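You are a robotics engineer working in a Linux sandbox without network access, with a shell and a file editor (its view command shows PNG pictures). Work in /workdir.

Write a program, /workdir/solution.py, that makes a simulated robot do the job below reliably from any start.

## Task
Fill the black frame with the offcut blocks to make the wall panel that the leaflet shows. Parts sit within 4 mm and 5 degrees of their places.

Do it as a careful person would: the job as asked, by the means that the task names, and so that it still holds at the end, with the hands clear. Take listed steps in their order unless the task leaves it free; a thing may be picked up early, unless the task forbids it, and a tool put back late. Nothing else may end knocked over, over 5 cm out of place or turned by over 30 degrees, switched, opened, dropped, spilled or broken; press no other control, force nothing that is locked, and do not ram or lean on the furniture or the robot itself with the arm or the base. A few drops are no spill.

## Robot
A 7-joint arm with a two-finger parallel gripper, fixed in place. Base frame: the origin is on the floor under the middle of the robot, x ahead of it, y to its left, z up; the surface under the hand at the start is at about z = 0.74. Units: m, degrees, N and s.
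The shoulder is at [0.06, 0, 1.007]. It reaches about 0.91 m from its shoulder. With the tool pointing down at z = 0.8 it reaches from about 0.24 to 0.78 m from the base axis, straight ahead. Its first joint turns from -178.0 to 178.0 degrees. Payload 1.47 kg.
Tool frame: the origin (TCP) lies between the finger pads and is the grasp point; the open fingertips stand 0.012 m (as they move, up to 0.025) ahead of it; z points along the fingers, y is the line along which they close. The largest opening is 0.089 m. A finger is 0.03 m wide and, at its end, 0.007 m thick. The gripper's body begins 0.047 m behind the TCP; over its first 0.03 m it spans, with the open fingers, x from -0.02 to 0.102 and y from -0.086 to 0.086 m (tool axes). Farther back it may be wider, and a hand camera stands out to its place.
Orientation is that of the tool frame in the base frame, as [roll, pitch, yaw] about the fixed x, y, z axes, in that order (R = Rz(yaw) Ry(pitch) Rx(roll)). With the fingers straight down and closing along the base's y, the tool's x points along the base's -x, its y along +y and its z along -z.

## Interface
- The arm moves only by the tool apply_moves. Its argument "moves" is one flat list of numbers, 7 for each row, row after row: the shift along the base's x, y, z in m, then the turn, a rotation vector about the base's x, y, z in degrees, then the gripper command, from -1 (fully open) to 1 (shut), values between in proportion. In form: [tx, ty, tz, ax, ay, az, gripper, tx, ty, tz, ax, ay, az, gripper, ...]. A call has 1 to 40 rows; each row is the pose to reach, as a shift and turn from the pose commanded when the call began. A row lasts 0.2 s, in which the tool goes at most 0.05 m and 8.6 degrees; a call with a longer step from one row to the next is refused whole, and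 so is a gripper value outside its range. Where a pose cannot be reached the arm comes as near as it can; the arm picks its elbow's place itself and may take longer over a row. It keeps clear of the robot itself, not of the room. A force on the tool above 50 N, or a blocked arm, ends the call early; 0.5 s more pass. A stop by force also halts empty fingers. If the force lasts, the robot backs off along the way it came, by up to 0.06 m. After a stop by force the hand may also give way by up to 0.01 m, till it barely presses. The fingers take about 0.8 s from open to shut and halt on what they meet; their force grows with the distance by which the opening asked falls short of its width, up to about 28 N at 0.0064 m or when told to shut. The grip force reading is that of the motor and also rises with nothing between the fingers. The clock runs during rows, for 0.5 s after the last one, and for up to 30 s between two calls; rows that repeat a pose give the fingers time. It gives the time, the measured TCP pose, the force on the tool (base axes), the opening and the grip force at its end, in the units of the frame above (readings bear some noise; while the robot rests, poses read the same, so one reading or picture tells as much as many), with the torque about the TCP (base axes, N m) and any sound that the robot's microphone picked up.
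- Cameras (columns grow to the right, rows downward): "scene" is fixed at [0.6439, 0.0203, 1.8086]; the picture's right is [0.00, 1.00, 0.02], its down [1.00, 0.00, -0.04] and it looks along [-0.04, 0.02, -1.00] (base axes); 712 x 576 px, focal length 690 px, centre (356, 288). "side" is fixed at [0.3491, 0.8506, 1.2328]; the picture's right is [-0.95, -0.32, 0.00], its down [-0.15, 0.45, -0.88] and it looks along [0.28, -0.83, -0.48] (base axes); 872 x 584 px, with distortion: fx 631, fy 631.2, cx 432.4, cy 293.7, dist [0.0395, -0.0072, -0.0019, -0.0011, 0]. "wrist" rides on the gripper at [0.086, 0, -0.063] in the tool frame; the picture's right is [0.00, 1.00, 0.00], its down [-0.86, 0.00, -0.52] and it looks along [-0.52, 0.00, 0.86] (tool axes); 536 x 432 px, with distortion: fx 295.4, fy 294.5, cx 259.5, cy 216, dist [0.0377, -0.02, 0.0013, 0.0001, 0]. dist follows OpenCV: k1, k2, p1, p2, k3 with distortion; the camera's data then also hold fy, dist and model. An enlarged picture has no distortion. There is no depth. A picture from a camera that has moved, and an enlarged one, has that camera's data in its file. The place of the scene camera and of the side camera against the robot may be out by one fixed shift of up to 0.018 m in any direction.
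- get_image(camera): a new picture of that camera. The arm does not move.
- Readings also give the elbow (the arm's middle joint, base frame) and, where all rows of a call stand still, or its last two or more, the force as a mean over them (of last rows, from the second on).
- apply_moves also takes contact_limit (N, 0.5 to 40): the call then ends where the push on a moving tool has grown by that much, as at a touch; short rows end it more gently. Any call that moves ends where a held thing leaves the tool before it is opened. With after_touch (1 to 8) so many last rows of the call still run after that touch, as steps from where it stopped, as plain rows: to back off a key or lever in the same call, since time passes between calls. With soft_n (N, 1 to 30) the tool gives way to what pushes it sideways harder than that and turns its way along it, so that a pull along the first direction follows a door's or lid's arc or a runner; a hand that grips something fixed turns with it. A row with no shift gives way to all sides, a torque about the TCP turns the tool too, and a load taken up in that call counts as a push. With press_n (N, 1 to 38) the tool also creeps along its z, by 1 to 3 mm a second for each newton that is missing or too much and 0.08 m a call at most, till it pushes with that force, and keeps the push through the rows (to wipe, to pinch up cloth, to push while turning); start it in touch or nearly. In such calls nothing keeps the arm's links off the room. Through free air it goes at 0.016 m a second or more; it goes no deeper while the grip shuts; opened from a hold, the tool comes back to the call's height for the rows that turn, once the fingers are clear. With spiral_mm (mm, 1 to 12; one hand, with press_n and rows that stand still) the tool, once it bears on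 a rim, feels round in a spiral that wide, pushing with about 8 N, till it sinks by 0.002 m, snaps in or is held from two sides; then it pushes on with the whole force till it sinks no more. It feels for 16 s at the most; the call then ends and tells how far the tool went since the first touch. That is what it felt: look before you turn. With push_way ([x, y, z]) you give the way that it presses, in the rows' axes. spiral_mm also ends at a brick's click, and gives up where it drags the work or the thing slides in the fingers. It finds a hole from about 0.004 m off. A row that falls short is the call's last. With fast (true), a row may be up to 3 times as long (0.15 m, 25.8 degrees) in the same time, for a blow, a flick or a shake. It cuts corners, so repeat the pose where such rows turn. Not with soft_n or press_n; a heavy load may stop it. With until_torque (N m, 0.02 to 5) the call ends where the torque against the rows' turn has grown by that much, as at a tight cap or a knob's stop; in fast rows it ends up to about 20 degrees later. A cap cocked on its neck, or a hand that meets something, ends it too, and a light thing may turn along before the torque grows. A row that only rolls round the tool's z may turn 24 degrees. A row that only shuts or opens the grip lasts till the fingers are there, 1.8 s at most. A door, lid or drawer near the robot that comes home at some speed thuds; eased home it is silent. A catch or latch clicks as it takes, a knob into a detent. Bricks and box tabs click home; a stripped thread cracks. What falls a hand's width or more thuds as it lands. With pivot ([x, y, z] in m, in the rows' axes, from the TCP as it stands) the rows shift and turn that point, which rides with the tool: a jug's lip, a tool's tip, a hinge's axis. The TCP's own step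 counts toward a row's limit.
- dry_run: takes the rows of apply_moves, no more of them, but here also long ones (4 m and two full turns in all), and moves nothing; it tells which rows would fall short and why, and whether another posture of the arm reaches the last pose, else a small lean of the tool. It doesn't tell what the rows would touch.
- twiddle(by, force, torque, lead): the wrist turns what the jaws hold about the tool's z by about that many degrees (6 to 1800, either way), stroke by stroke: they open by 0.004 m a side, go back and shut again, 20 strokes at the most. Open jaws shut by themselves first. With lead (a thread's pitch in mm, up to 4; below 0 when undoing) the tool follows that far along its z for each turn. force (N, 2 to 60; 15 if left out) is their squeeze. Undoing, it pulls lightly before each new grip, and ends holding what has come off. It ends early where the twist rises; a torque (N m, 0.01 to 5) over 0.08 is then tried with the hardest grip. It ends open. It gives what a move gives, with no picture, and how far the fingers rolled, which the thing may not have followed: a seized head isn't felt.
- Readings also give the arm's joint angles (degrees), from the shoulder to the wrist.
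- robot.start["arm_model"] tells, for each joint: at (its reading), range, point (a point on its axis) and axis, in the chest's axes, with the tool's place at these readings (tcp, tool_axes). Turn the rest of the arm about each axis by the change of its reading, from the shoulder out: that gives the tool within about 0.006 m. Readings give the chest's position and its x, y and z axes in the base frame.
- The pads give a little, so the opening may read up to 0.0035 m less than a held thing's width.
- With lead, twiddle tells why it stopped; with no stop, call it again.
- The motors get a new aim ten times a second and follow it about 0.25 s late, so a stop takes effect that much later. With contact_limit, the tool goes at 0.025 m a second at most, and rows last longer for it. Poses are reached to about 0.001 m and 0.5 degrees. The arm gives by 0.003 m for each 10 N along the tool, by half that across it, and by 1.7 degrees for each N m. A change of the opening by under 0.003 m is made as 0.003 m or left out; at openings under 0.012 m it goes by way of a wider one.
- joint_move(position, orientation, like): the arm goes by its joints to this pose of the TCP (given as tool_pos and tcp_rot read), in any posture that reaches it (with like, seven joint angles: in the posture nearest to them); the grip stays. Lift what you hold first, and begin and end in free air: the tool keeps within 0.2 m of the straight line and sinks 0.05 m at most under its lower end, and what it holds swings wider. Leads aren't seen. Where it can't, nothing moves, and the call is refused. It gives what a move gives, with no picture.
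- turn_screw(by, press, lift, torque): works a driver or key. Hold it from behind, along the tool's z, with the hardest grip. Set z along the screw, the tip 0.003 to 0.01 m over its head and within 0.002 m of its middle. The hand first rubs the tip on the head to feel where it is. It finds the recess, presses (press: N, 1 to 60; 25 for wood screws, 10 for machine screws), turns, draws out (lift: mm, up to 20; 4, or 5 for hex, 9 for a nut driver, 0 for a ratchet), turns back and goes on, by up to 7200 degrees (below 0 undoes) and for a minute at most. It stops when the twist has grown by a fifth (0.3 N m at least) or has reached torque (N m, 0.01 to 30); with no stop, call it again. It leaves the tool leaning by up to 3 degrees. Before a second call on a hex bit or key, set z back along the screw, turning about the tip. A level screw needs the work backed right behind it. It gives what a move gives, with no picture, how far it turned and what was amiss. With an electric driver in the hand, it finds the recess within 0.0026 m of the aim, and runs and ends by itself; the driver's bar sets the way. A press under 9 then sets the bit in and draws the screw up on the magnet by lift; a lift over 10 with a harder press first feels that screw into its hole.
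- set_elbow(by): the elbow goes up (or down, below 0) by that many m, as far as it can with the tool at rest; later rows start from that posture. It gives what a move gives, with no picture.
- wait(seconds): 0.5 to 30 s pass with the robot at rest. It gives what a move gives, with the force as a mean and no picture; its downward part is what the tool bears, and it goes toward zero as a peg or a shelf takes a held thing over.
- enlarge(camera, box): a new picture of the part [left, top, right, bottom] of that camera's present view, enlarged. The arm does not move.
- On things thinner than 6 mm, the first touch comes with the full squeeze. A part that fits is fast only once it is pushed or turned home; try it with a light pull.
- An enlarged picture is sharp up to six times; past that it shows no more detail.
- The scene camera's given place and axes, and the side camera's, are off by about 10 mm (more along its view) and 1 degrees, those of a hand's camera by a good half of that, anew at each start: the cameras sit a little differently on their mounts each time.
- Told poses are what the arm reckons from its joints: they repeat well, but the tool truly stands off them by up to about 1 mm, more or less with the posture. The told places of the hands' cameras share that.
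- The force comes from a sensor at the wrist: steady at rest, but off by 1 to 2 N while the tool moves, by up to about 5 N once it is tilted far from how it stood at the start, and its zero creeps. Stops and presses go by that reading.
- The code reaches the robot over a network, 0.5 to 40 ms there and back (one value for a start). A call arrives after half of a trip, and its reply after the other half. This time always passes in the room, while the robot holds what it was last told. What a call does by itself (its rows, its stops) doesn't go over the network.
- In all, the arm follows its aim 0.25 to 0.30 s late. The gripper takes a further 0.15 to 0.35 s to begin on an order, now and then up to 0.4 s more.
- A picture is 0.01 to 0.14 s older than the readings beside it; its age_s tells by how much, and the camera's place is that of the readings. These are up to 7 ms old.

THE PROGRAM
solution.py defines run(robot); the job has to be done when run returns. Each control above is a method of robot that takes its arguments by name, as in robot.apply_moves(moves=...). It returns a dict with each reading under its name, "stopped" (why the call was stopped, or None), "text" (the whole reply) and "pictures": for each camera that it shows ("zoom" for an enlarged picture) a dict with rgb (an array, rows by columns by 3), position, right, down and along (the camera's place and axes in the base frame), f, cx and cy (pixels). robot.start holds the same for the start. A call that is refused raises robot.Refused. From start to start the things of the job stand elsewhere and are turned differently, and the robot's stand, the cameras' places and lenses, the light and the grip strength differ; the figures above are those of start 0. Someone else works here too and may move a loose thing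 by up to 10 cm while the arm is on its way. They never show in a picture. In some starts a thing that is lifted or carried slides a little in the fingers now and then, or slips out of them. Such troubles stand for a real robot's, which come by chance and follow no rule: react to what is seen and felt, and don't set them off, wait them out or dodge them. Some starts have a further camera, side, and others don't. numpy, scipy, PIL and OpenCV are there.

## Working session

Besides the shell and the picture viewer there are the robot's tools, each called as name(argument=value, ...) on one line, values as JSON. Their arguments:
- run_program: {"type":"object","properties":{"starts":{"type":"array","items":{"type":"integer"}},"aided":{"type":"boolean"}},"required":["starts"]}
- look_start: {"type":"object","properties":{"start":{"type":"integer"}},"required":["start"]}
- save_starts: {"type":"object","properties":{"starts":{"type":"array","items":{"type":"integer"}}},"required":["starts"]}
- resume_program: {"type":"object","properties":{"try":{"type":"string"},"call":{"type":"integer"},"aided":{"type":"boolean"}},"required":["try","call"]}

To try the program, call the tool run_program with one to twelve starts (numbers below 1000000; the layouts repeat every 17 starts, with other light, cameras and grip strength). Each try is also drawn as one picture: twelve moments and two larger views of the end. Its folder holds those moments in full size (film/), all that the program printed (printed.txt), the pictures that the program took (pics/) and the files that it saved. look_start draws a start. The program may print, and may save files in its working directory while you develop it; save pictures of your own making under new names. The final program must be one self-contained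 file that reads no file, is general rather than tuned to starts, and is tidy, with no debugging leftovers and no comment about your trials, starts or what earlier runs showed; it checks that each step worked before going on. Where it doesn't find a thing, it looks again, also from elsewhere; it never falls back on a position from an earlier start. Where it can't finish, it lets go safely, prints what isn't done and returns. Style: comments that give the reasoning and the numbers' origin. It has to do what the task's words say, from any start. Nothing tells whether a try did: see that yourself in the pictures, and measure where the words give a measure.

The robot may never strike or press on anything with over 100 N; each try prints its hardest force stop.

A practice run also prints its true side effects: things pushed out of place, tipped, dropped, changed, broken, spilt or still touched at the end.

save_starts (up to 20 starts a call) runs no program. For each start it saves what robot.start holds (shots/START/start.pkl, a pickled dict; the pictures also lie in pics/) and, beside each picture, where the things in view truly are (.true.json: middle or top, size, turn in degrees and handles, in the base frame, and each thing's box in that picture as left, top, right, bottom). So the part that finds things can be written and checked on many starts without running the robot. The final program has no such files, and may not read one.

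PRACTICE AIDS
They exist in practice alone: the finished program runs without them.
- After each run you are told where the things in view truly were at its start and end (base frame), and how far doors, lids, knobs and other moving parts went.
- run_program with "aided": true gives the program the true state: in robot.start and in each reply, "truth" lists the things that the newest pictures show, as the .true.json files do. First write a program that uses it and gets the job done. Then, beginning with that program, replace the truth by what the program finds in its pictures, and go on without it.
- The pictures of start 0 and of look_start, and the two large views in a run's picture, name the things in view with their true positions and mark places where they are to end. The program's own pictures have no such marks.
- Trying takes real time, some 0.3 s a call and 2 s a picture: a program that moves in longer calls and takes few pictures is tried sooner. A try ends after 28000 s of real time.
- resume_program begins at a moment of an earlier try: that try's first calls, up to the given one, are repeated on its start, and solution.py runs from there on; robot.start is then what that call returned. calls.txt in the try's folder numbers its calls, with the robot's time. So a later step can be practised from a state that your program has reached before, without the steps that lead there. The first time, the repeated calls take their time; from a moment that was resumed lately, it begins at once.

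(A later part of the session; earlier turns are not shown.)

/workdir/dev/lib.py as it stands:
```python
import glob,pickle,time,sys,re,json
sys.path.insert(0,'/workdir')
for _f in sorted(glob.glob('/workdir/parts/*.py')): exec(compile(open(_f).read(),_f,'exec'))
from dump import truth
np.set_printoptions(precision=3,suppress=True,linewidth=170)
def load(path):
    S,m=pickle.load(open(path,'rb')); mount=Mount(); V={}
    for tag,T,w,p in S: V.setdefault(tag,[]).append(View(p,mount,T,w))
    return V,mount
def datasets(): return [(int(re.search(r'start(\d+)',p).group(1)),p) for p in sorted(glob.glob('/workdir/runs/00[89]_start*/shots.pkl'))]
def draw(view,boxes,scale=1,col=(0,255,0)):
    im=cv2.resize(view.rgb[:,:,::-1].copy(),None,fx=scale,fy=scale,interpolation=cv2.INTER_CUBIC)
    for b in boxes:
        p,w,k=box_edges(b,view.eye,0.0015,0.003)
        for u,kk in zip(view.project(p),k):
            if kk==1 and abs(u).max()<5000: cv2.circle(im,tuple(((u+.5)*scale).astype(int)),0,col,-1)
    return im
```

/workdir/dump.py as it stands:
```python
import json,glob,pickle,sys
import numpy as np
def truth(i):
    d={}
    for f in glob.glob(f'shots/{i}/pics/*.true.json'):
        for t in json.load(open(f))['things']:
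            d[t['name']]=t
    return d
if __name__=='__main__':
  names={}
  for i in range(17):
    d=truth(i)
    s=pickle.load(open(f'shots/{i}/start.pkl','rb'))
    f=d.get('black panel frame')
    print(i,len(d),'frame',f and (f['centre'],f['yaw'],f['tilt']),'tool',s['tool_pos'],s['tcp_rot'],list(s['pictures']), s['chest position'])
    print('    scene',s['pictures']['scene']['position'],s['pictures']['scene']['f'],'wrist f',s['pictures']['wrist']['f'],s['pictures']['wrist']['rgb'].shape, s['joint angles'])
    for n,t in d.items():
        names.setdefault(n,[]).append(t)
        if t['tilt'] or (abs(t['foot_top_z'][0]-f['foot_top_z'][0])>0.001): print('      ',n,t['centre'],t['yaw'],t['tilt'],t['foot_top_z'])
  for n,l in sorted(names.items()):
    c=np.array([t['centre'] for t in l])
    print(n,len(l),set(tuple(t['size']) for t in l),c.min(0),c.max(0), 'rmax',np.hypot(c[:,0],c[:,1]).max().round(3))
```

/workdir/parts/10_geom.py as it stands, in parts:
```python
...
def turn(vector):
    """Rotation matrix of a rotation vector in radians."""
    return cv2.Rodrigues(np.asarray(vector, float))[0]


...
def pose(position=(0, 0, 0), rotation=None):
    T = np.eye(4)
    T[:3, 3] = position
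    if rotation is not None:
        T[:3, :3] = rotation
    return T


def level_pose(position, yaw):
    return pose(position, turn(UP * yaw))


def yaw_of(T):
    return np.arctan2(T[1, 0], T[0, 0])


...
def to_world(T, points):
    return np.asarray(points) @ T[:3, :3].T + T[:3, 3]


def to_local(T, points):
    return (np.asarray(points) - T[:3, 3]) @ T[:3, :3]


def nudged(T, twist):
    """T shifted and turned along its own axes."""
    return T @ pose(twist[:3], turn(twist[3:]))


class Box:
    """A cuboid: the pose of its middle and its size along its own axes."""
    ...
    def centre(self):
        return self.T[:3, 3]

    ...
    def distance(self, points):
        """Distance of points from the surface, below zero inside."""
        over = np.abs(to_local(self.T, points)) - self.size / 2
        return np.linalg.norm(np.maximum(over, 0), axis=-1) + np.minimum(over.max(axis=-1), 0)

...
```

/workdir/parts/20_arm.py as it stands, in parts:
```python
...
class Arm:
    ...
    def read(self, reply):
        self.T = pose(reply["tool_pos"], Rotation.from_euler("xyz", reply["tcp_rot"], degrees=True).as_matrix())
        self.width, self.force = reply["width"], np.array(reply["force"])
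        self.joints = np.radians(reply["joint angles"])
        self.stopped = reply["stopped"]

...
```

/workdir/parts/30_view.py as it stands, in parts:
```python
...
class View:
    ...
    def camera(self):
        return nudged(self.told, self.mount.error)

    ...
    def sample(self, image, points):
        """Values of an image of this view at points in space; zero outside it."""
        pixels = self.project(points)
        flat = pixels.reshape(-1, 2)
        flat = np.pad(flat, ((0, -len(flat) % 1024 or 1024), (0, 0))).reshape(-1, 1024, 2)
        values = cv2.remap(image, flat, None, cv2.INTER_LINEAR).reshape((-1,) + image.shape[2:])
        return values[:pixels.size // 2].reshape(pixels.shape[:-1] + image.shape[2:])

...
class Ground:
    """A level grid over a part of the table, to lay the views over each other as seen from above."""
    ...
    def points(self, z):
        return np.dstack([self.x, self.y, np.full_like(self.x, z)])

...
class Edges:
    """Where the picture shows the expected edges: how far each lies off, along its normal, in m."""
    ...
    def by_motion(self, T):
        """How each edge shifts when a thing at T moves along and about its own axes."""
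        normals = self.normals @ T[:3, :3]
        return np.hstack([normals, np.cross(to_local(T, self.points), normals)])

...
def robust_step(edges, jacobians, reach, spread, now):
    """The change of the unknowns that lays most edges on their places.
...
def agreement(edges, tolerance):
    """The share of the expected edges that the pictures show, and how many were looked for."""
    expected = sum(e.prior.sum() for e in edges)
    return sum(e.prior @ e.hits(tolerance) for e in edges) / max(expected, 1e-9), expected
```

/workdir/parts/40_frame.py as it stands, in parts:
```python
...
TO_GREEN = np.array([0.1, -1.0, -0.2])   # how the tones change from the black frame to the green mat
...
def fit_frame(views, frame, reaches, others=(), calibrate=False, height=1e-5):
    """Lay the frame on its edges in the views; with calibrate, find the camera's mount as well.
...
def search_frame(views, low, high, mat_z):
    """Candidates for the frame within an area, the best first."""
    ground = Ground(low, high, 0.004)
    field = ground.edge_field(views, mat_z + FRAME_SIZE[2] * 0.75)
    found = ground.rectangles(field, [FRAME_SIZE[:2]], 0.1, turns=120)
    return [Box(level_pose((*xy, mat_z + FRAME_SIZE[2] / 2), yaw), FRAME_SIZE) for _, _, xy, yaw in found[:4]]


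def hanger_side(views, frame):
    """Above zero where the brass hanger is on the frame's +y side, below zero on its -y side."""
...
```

View /workdir/pics/sheet.png

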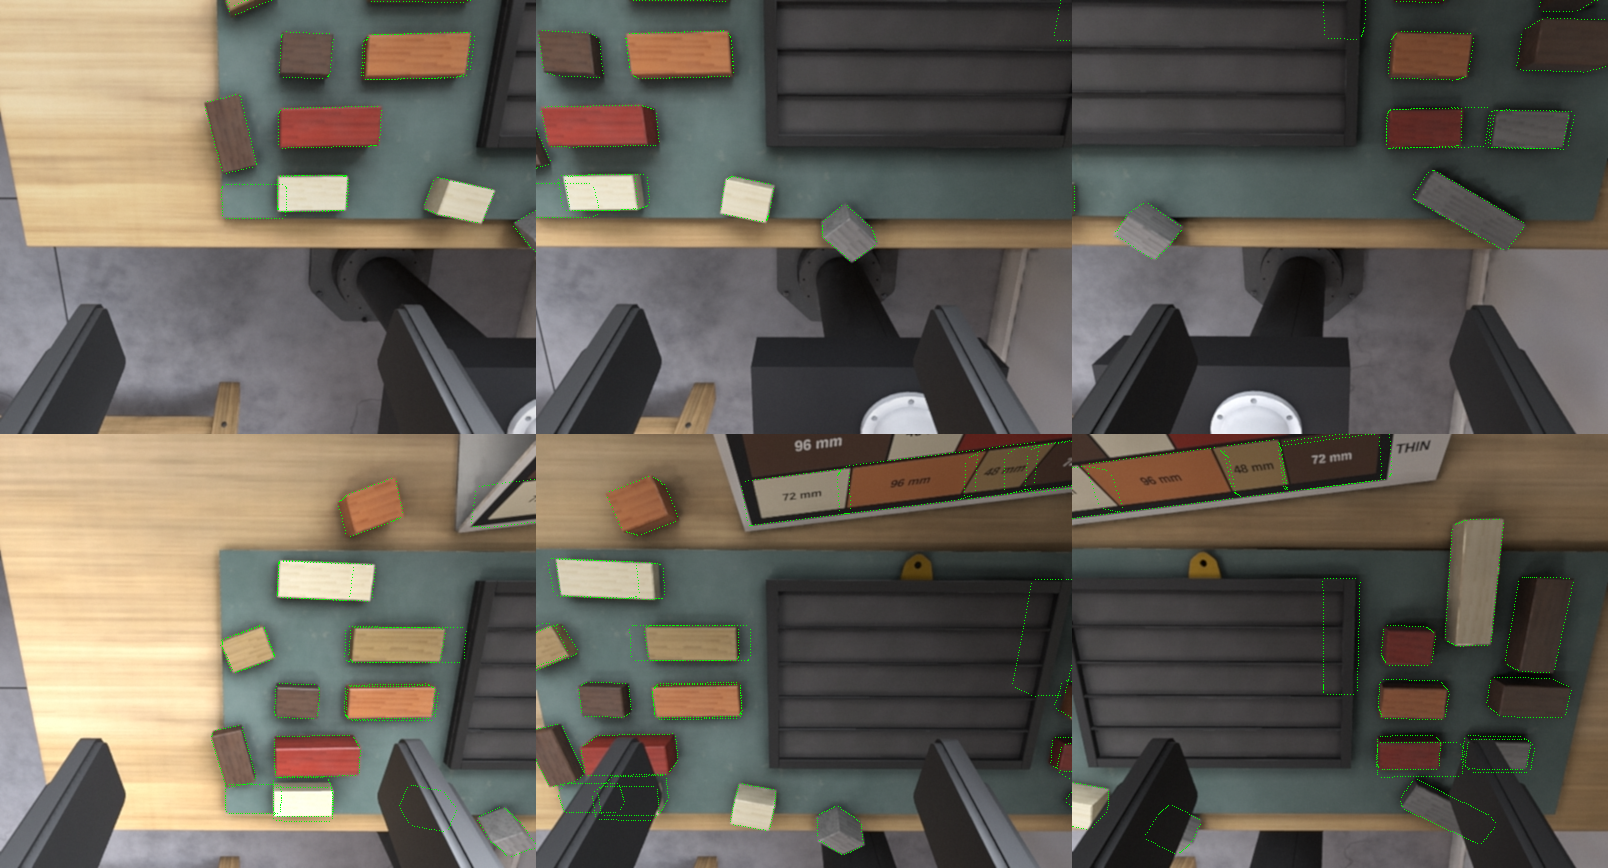

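```bash
cd /workdir; cat >> parts/40_frame.py <<'E'


def find_mat(views, frame):
    """The mat: the smallest rectangle round the green area that the frame lies on."""
    ground = Ground(frame.centre - 0.6, frame.centre + 0.6, 0.004)
    layers = np.ma.array([np.ma.array(tones @ TO_GREEN, mask=~seen) for tones, seen in ground.layers(views, TABLE + MAT)])
    green = np.ma.median(layers, axis=0).filled(-1)
    away = frame.distance(ground.points(frame.centre[2]))
    black, round_it = np.median(green[away < 0]), np.percentile(green[(away > 0) & (away < 0.05)], 75)
    mask = ndimage.binary_opening(green > (black + round_it) / 2, iterations=2)
    labels = ndimage.label(mask | (away < 0.02))[0]
    mask &= labels == labels[away < 0][0]
    xy, size, angle = cv2.minAreaRect(np.c_[ground.x[mask], ground.y[mask]].astype(np.float32))
    return Box(level_pose((*xy, TABLE + MAT / 2), np.radians(angle)), (*np.add(size, ground.step), MAT)), green, mask
E
cat > dev/t3.py <<'E'
exec(open('dev/lib.py').read())
out={}; ims=[]
for n,p in datasets():
    V,mount=load(p); t=time.time()
    c=search_frame(V['over']+V['survey'],(.2,-.5),(.95,.55),.752); t1=time.time()-t
    views=V['frame']+V['survey']+V['over']
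    f,a,d=fit_frame(views,c[0],[.012,.008,.005,.003,.002,.0015,.001,.001],calibrate=True)
    h=hanger_side(views,f)
    if h<0: f=Box(nudged(f.T,[0,0,0,0,0,np.pi]),f.size)
    tr=truth(n)['black panel frame']
    t=time.time(); mat,green,mask=find_mat(V['survey'],f)
    print(n,'%.1fs'%(time.time()-t),'err',((to_world(f.T,[0,.0125,0])-tr['centre'])*1000).round(1),'mat',mat.centre,mat.size,round(np.degrees(yaw_of(mat.T)),1))
    out[n]=(f.T,mount.error,mat.T,mat.size)
    g=np.clip(128+green*500,0,255).astype(np.uint8); ims.append(np.dstack([g,np.where(mask,255,g),g]).transpose(1,0,2)[70:230])
pickle.dump(out,open('dev/cal.pkl','wb'))
cv2.imwrite('pics/sheet.png',np.vstack([np.hstack([i[:,:300] for i in ims[k:k+3]]) for k in (0,3,6)]))
E
python3 dev/t3.py
```

```text
0 0.1s err [-1.2  1.1 -0. ] mat [0.633 0.091 0.746] [0.74  0.328 0.012] 90.0
10 0.1s err [-0.3  0.6 -0. ] mat [0.534 0.083 0.746] [0.328 0.856 0.012] 0.0
11 0.1s err [-0.1  0.2 -0. ] mat [ 0.436 -0.02   0.746] [0.328 0.856 0.012] 0.0
13 0.1s err [ 0.8  0.6 -0. ] mat [0.535 0.125 0.746] [0.672 0.328 0.012] 90.0
3 0.1s err [-0.3  2.1 -0. ] mat [ 0.584 -0.018  0.746] [0.86  0.328 0.012] 90.0
4 0.1s err [-0. -0. -0.] mat [ 0.434 -0.018  0.746] [0.328 0.856 0.012] 0.0
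6 0.1s err [-0.4 -0.   0. ] mat [0.586 0.089 0.746] [0.64  0.328 0.012] 90.0
7 0.1s err [ 1.6  0.8 -0. ] mat [0.536 0.031 0.746] [0.328 0.86  0.012] 0.0
9 0.1s err [-1.4 -0.1 -0. ] mat [0.583 0.082 0.746] [0.856 0.328 0.012] 90.0
```

View /workdir/pics/sheet.png

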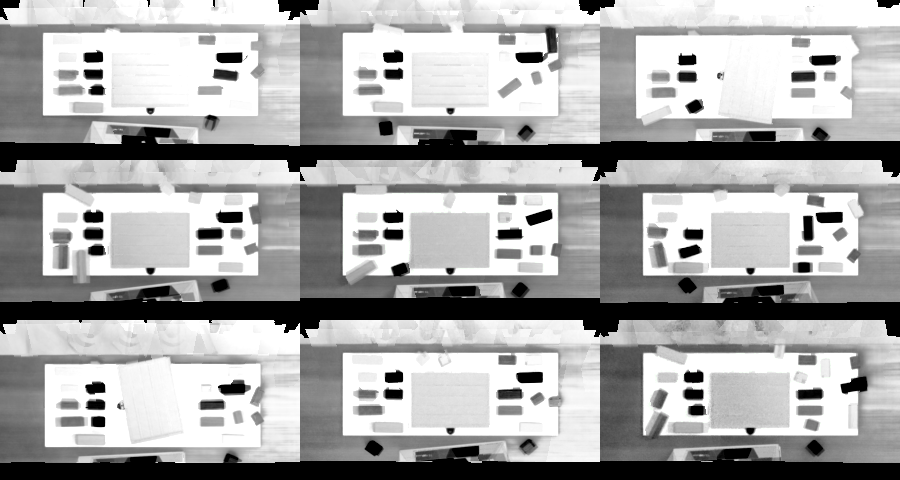

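```bash
cd /workdir; python3 - <<'E'
s=open('parts/40_frame.py').read()
s=s.replace('''    mask = ndimage.binary_opening(green > (black + round_it) / 2, iterations=2)
    labels = ndimage.label(mask | (away < 0.02))[0]
    mask &= labels == labels[away < 0][0]
''','''    mask = green > black + 0.45 * (round_it - black)
    labels = ndimage.label(mask | (away < 0.02))[0]
    mask = ndimage.binary_opening(mask & (labels == labels[away < 0][0]), iterations=2)
''')
open('parts/40_frame.py','w').write(s)
s=open('dev/t3.py').read()
s=s.replace("g=np.clip(128+green*500,0,255)","g=np.clip(100+green*400,0,200)")
open('dev/t3.py','w').write(s)
E
python3 dev/t3.py; cat > dev/t8.py <<'E'
exec(open('dev/lib.py').read())
ims=[]
for n,p in datasets():
    V,m=load(p); ims.append(V['leaflet'][1].rgb[:,:,::-1])
cv2.imwrite('pics/leaf.png',np.vstack([np.hstack(ims[k:k+3]) for k in (0,3,6)]))
E
python3 dev/t8.py
```

```text
0 0.1s err [-1.2  1.1 -0. ] mat [0.633 0.033 0.746] [0.856 0.328 0.012] 90.0
10 0.1s err [-0.3  0.6 -0. ] mat [0.534 0.083 0.746] [0.328 0.856 0.012] 0.0
11 0.1s err [-0.1  0.2 -0. ] mat [ 0.436 -0.02   0.746] [0.856 0.328 0.012] 90.0
13 0.1s err [ 0.8  0.6 -0. ] mat [0.535 0.031 0.746] [0.86  0.328 0.012] 90.0
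3 0.1s err [-0.3  2.1 -0. ] mat [ 0.584 -0.018  0.746] [0.86  0.328 0.012] 90.0
4 0.1s err [-0. -0. -0.] mat [ 0.434 -0.018  0.746] [0.856 0.328 0.012] 90.0
6 0.1s err [-0.4 -0.   0. ] mat [ 0.584 -0.019  0.746] [0.856 0.332 0.012] 90.0
7 0.1s err [ 1.6  0.8 -0. ] mat [0.536 0.031 0.746] [0.86  0.328 0.012] 90.0
9 0.1s err [-1.4 -0.1 -0. ] mat [0.583 0.082 0.746] [0.856 0.328 0.012] 90.0
```

View /workdir/pics/leaf.png

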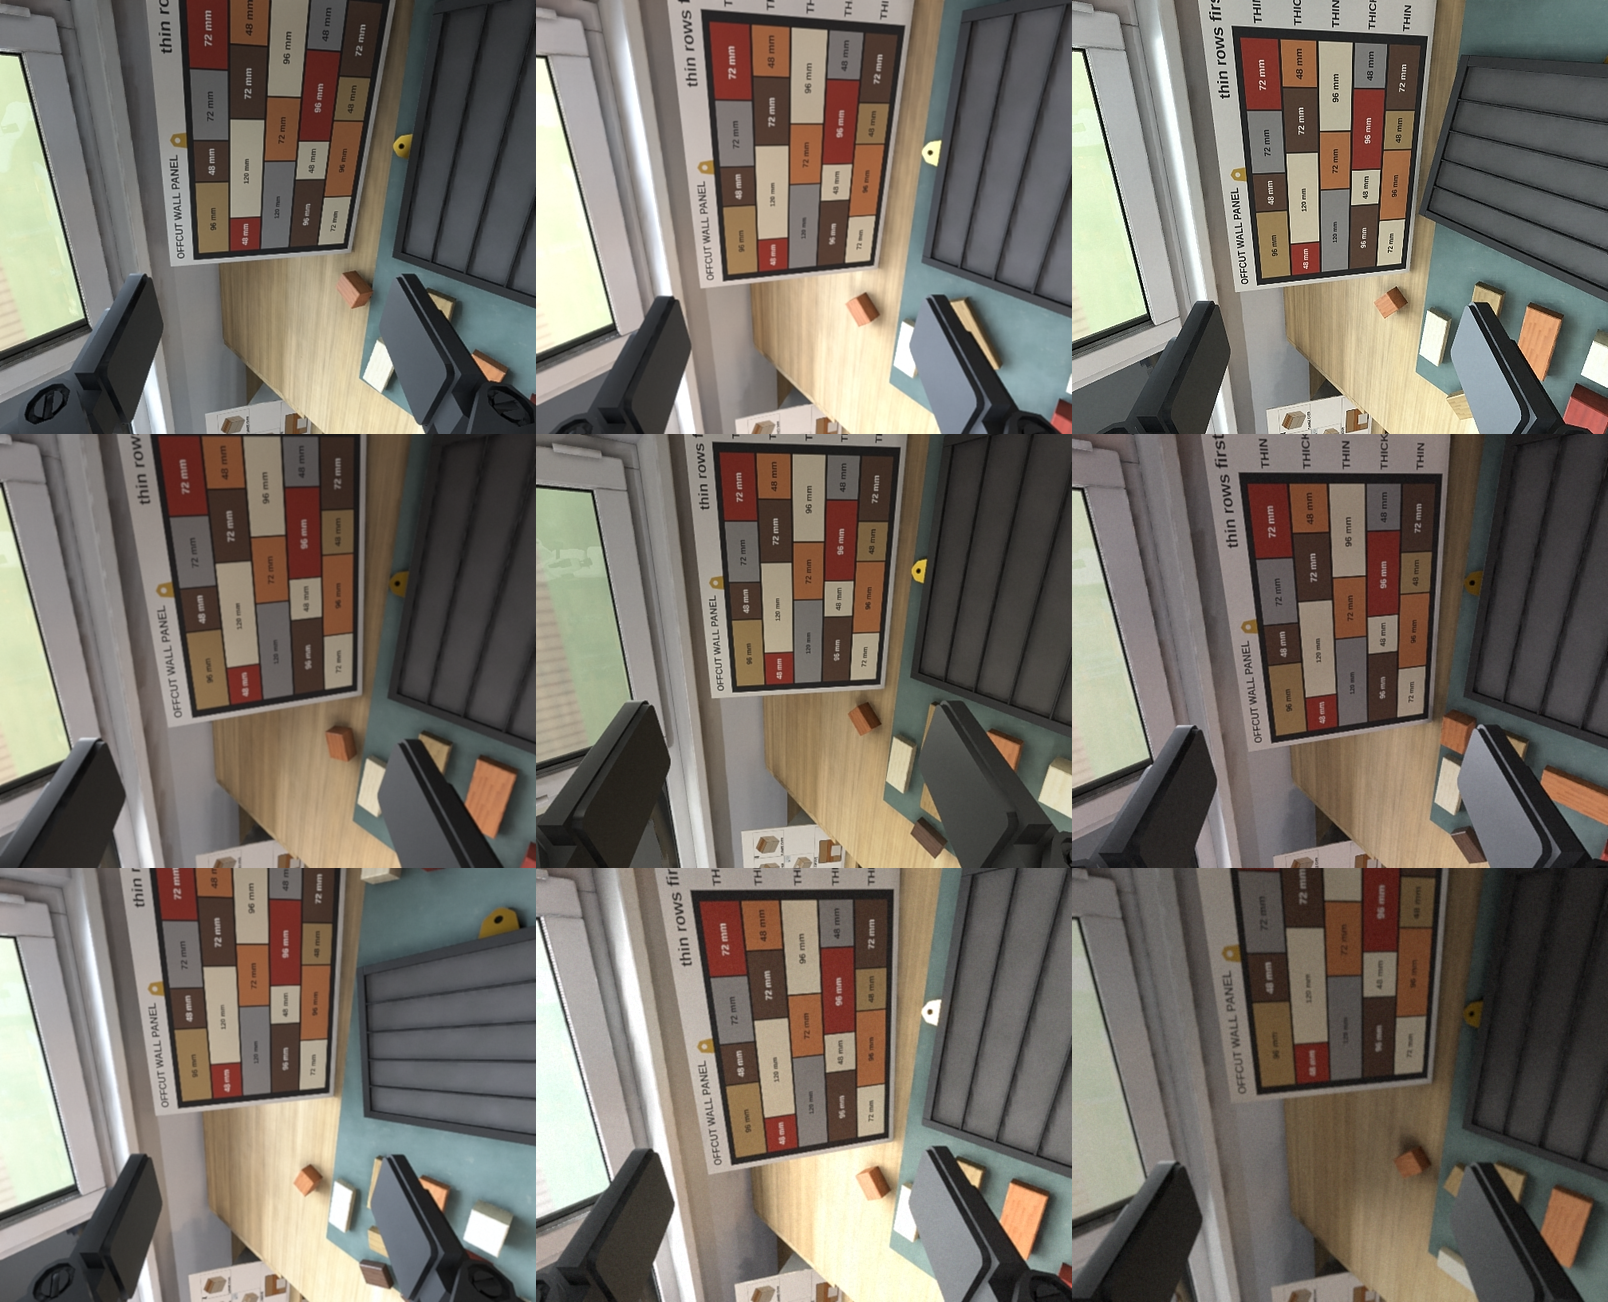

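```bash
cd /workdir; sed -i 's/(\*np.add(size, ground.step), MAT)), green, mask/(*np.add(size, ground.step), MAT))/' parts/40_frame.py; sed -i 's/mat,green,mask=find_mat/mat=find_mat/; /np.clip(100/d; /imwrite/d' dev/t3.py
cat > dev/t8.py <<'E'
exec(open('dev/lib.py').read())
cal=pickle.load(open('dev/cal.pkl','rb'))
def quads(view):
    grey=cv2.GaussianBlur(view.rgb.max(axis=2).astype(np.float32),(0,0),0.7)
    out=[]
    for ratio in (0.4,0.55,0.7):
        dark=(grey<ratio*ndimage.maximum_filter(grey,15)).astype(np.uint8)
        for c in cv2.findContours(dark,cv2.RETR_LIST,cv2.CHAIN_APPROX_NONE)[0]:
            a=cv2.contourArea(c)
            if a<0.03*grey.size: continue
            q=cv2.approxPolyDP(cv2.convexHull(c),0.025*np.sqrt(a)*4,True)
            if len(q)==4 and abs(cv2.contourArea(q)/a-1)<0.06: out.append(q[:,0].astype(np.float32))
    return out
for n,p in datasets():
    V,m=load(p); m.error=cal[n][1]
    print(n,round(V['leaflet'][0].f),[[q.astype(int).ravel().tolist() for q in quads(v)[:1]] for v in V['leaflet']])
    if n==4:
        v=V['leaflet'][1]; q=quads(v)[0]
        k=np.argsort(np.arctan2(*(q-q.mean(0)).T[::-1])); q=q[k]  # TL(img),TR,BR,BL
        H=cv2.getPerspectiveTransform(np.float32([[314,0],[314,222],[0,222],[0,0]])*3+(60,150).__class__((60,150)) if 0 else np.float32(np.float32([[314,0],[314,222],[0,222],[0,0]])*3+np.float32((60,150))),q)
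        cv2.imwrite('pics/leaf.png',cv2.warpPerspective(v.rgb[:,:,::-1],H,(1300,880),flags=cv2.WARP_INVERSE_MAP|cv2.INTER_CUBIC))
E
python3 dev/t8.py
```

```text
0 299 [[[181, 16, 364, 192, 303, 262, 110, 112]], []]
10 299 [[], [[173, 20, 360, 32, 333, 261, 191, 274]]]
11 299 [[[228, 0, 413, 168, 311, 289, 119, 152]], [[160, 26, 354, 36, 333, 267, 185, 284]]]
13 299 [[[267, 12, 417, 135, 397, 163, 246, 44]], [[359, 0, 356, 256, 193, 282, 150, 0]]]
3 299 [[], [[184, 16, 356, 20, 338, 246, 199, 250]]]
4 299 [[], [[361, 46, 352, 278, 204, 302, 174, 49]]]
6 299 [[], []]
7 299 [[], [[349, 27, 349, 263, 200, 290, 162, 33]]]
9 299 [[], []]
```

View /workdir/pics/leaf.png

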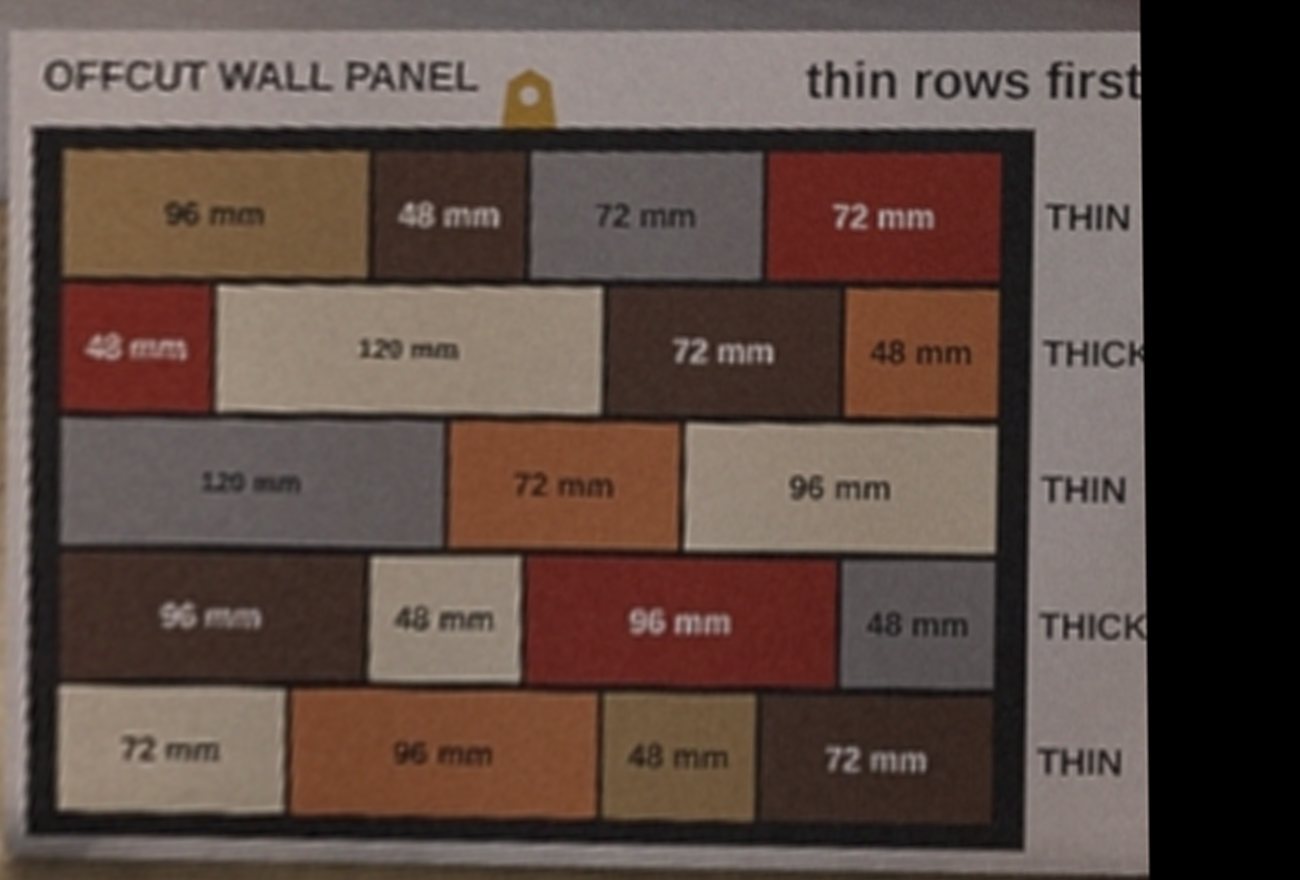

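```bash
cd /workdir; cat > dev/t9.py <<'E'
exec(open('dev/t8.py').read().split('for n,p in datasets')[0])
for n in (11,4,10,7,3):
    V,m=load(dict(datasets())[n]); m.error=cal[n][1]
    v=V['leaflet'][1]; q=max(quads(v),key=cv2.contourArea); q=q[np.argsort(np.arctan2(*(q-q.mean(0)).T[::-1]))]
    K=np.array([[v.f,0,v.middle[0]],[0,v.f,v.middle[1]],[0,0,1]])
    def mk(w,h): return np.array([[w,h,0],[w,-h,0],[-w,-h,0],[-w,h,0]])/2
    ok,r,t=cv2.solvePnP(mk(.306,.218),q,K,None,flags=cv2.SOLVEPNP_IPPE)
    T=v.camera@pose(t.ravel(),turn(r.ravel())); size=np.array([.306,.218,1e-4])
    views=V['leaflet']+V['survey']+V['over']
    for reach in (.01,.008,.005,.003,.002,.002,.001,.001):
        b=Box(T,size); s=np.linspace(-.45,.45,25); P=[];W=[]
        for sg in(-1,1):
            P+=[np.c_[s*size[0],s*0+sg*size[1]/2,s*0],np.c_[s*0+sg*size[0]/2,s*size[1],s*0]]; W+=[np.tile(T[:3,0],(25,1)),np.tile(T[:3,1],(25,1))]
        E=[Edges(u,b,(to_world(T,np.vstack(P)),np.vstack(W),np.ones(100)),reach,(),np.array([1.,0,0])) for u in views]
        J=[]
        for e in E:
            j=e.by_motion(T); J.append(np.c_[j,j[:,:2]*to_local(T,e.points)[:,:2]/size[:2]])
        st,d=robust_step(E,J,reach,[.05]*3+[.2]*3+[.05]*2,np.zeros(8)); T=nudged(T,st[:6]); size[:2]+=st[6:]
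    print(n,size[:2]*1000,d[6:]*1000,'centre',T[:3,3],'normal',T[:3,2],'agree',agreement(E,.001), 'mat x',cal[n][2][0,3])
    if n==11:
        gx,gy=np.meshgrid(np.arange(-.2,.26,.0004),np.arange(.19,-.15,-.0004))
        im=np.hstack([u.sample(u.rgb,to_world(T,np.dstack([gx,gy,gx*0]))) for u in V['leaflet'][:1]])[:,:,::-1].copy()
        for x in range(0,im.shape[1],50): cv2.line(im,(x,0),(x,12),(0,255,0)); cv2.putText(im,str(int(x*.4-200)),(x,24),0,.35,(0,255,0))
        for y in range(25,im.shape[0],50): cv2.line(im,(0,y),(12,y),(0,255,0)); cv2.putText(im,str(int(190-y*.4)),(14,y),0,.35,(0,255,0))
        cv2.imwrite('pics/leaf.png',im)
E
python3 dev/t9.py
```

```text
11 [303.735 225.798] [0.877 0.884] centre [0.658 0.005 0.907] normal [-0.867 -0.098  0.489] agree (np.float64(0.42299608316999676), np.float64(362.0)) mat x 0.4358271360397339
4 [314.518 231.813] [0.912 1.051] centre [0.666 0.014 0.897] normal [-0.861 -0.115  0.496] agree (np.float64(0.41487209817697646), np.float64(361.0)) mat x 0.43449902534484863
10 [346.836 251.022] [0.946 0.842] centre [0.806 0.094 0.872] normal [-0.865 -0.039  0.5  ] agree (np.float64(0.5736505162000259), np.float64(325.0)) mat x 0.5341603755950928
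7 [335.059 242.538] [0.845 0.657] centre [0.786 0.06  0.885] normal [-0.863 -0.081  0.499] agree (np.float64(0.5361992246510342), np.float64(316.0)) mat x 0.536083459854126
3 [306.786 217.011] [0.994 0.869] centre [ 0.796 -0.006  0.909] normal [-0.864  0.007  0.503] agree (np.float64(0.6726546438438732), np.float64(245.0)) mat x 0.5842453837394714
```

View /workdir/pics/leaf.png

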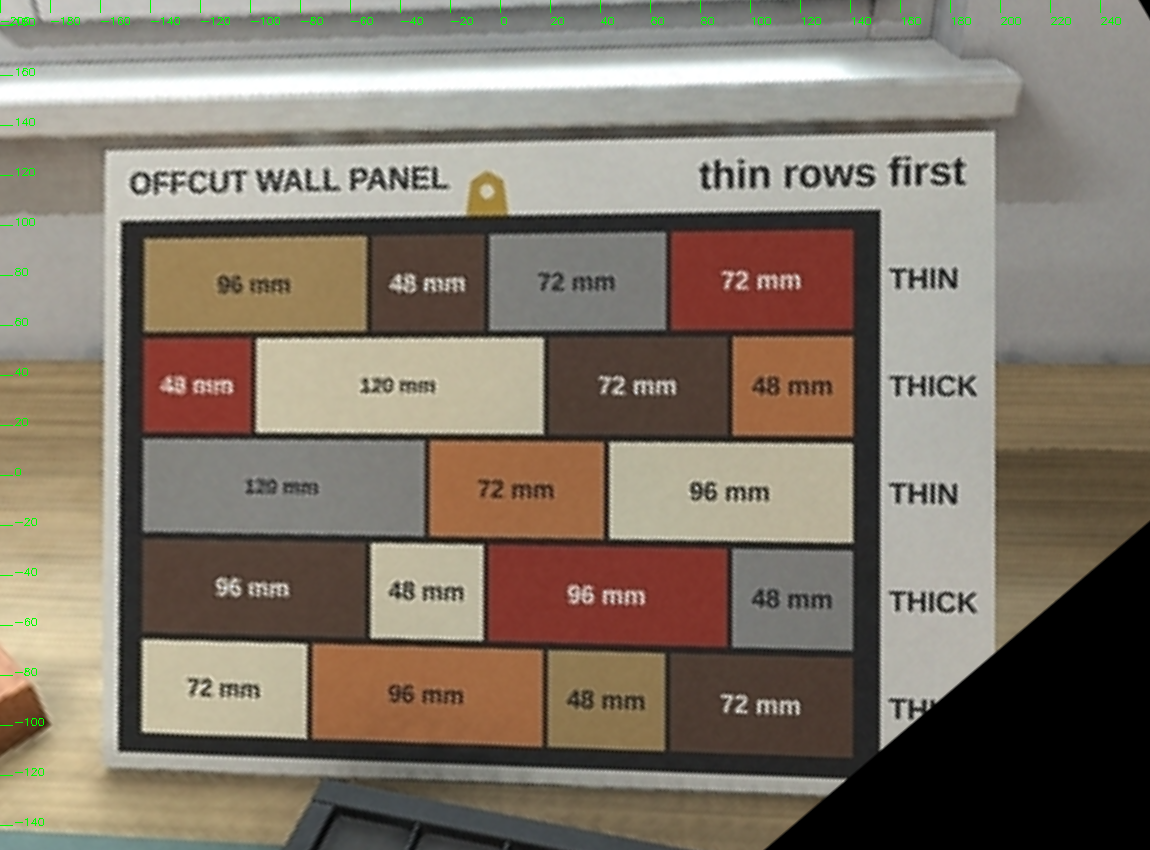

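```bash
cd /workdir; cat > dev/t9.py <<'E'
exec(open('dev/t8.py').read().split('for n,p in datasets')[0])
for n in (11,4,10,7,3):
    V,m=load(dict(datasets())[n]); m.error=cal[n][1]
    v=V['leaflet'][1]; q=max(quads(v),key=cv2.contourArea); q=q[np.argsort(np.arctan2(*(q-q.mean(0)).T[::-1]))]
    K=np.array([[v.f,0,v.middle[0]],[0,v.f,v.middle[1]],[0,0,1]])
    def mk(w,h): return np.array([[w,h,0],[w,-h,0],[-w,-h,0],[-w,h,0]])/2
    ok,r,t=cv2.solvePnP(mk(.306,.222),q,K,None,flags=cv2.SOLVEPNP_IPPE)
    gx,gy=np.meshgrid(np.linspace(-.14,.14,90),np.linspace(.1,-.1,70)); G=np.dstack([gx,gy,gx*0]); sc=[]
    S=np.arange(1,1.5,.005)
    for s in S:
        T=v.camera@pose(t.ravel()*s,turn(r.ravel())); P=to_world(T,G*s); a=v.sample(v.tones,P)[...,1]; c=[]
        for u in V['leaflet'][:1]+V['survey']:
            k=u.sample(u.free,P)>.99
            if k.mean()>.15: c.append(np.corrcoef(a[k],u.sample(u.tones,P)[...,1][k])[0,1])
        sc.append(np.mean(c))
    s=S[np.argmax(sc)]; T=v.camera@pose(t.ravel()*s,turn(r.ravel())); size=np.array([.306*s,.222*s,1e-4])
    views=V['leaflet']+V['survey']+V['over']
    for reach in (.005,.003,.002,.002,.001,.001):
        b=Box(T,size); s=np.linspace(-.45,.45,25); P=[];W=[]
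        for sg in(-1,1):
            P+=[np.c_[s*size[0],s*0+sg*size[1]/2,s*0],np.c_[s*0+sg*size[0]/2,s*size[1],s*0]]; W+=[np.tile(T[:3,0],(25,1)),np.tile(T[:3,1],(25,1))]
        E=[Edges(u,b,(to_world(T,np.vstack(P)),np.vstack(W),np.ones(100)),reach,(),np.array([1.,0,0])) for u in views]
        J=[]
        for e in E:
            j=e.by_motion(T); J.append(np.c_[j,j[:,:2]*to_local(T,e.points)[:,:2]/size[:2]])
        st,d=robust_step(E,J,reach,[.05]*3+[.2]*3+[.05]*2,np.zeros(8)); T=nudged(T,st[:6]); size[:2]+=st[6:]
    print(n,round(max(sc),2),size[:2]*1000,'centre',T[:3,3],'normal',T[:3,2],'agree %.2f'%agreement(E,.001)[0], 'mat',cal[n][2][:2,3])
    if n==11:
        gx,gy=np.meshgrid(np.arange(-.22,.28,.0004),np.arange(.19,-.17,-.0004))
        im=np.hstack([u.sample(u.rgb,to_world(T,np.dstack([gx,gy,gx*0]))) for u in V['leaflet'][:1]])[:,:,::-1].copy()
        for x in range(0,im.shape[1],50): cv2.line(im,(x,0),(x,12),(0,255,0)); cv2.putText(im,str(int(x*.4-220)),(x,24),0,.35,(0,255,0))
        for y in range(25,im.shape[0],50): cv2.line(im,(0,y),(12,y),(0,255,0)); cv2.putText(im,str(int(190-y*.4)),(14,y),0,.35,(0,255,0))
        cv2.imwrite('pics/leaf.png',im)
E
python3 dev/t9.py
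```

```text
11 0.95 [361.782 258.713] centre [0.709 0.023 0.864] normal [-0.871 -0.013  0.491] agree 0.92 mat [ 0.436 -0.02 ]
4 0.98 [361.93  258.187] centre [0.703 0.03  0.863] normal [-0.865 -0.053  0.498] agree 0.94 mat [ 0.434 -0.018]
10 0.98 [363.06  258.869] centre [0.818 0.102 0.862] normal [-0.867  0.026  0.498] agree 0.87 mat [0.534 0.083]
7 0.94 [357.872 260.63 ] centre [0.807 0.061 0.864] normal [-0.856 -0.138  0.499] agree 0.55 mat [0.536 0.031]
3 0.99 [402.8   289.483] centre [0.896 0.003 0.829] normal [-0.865 -0.051  0.5  ] agree 0.55 mat [ 0.584 -0.018]
```

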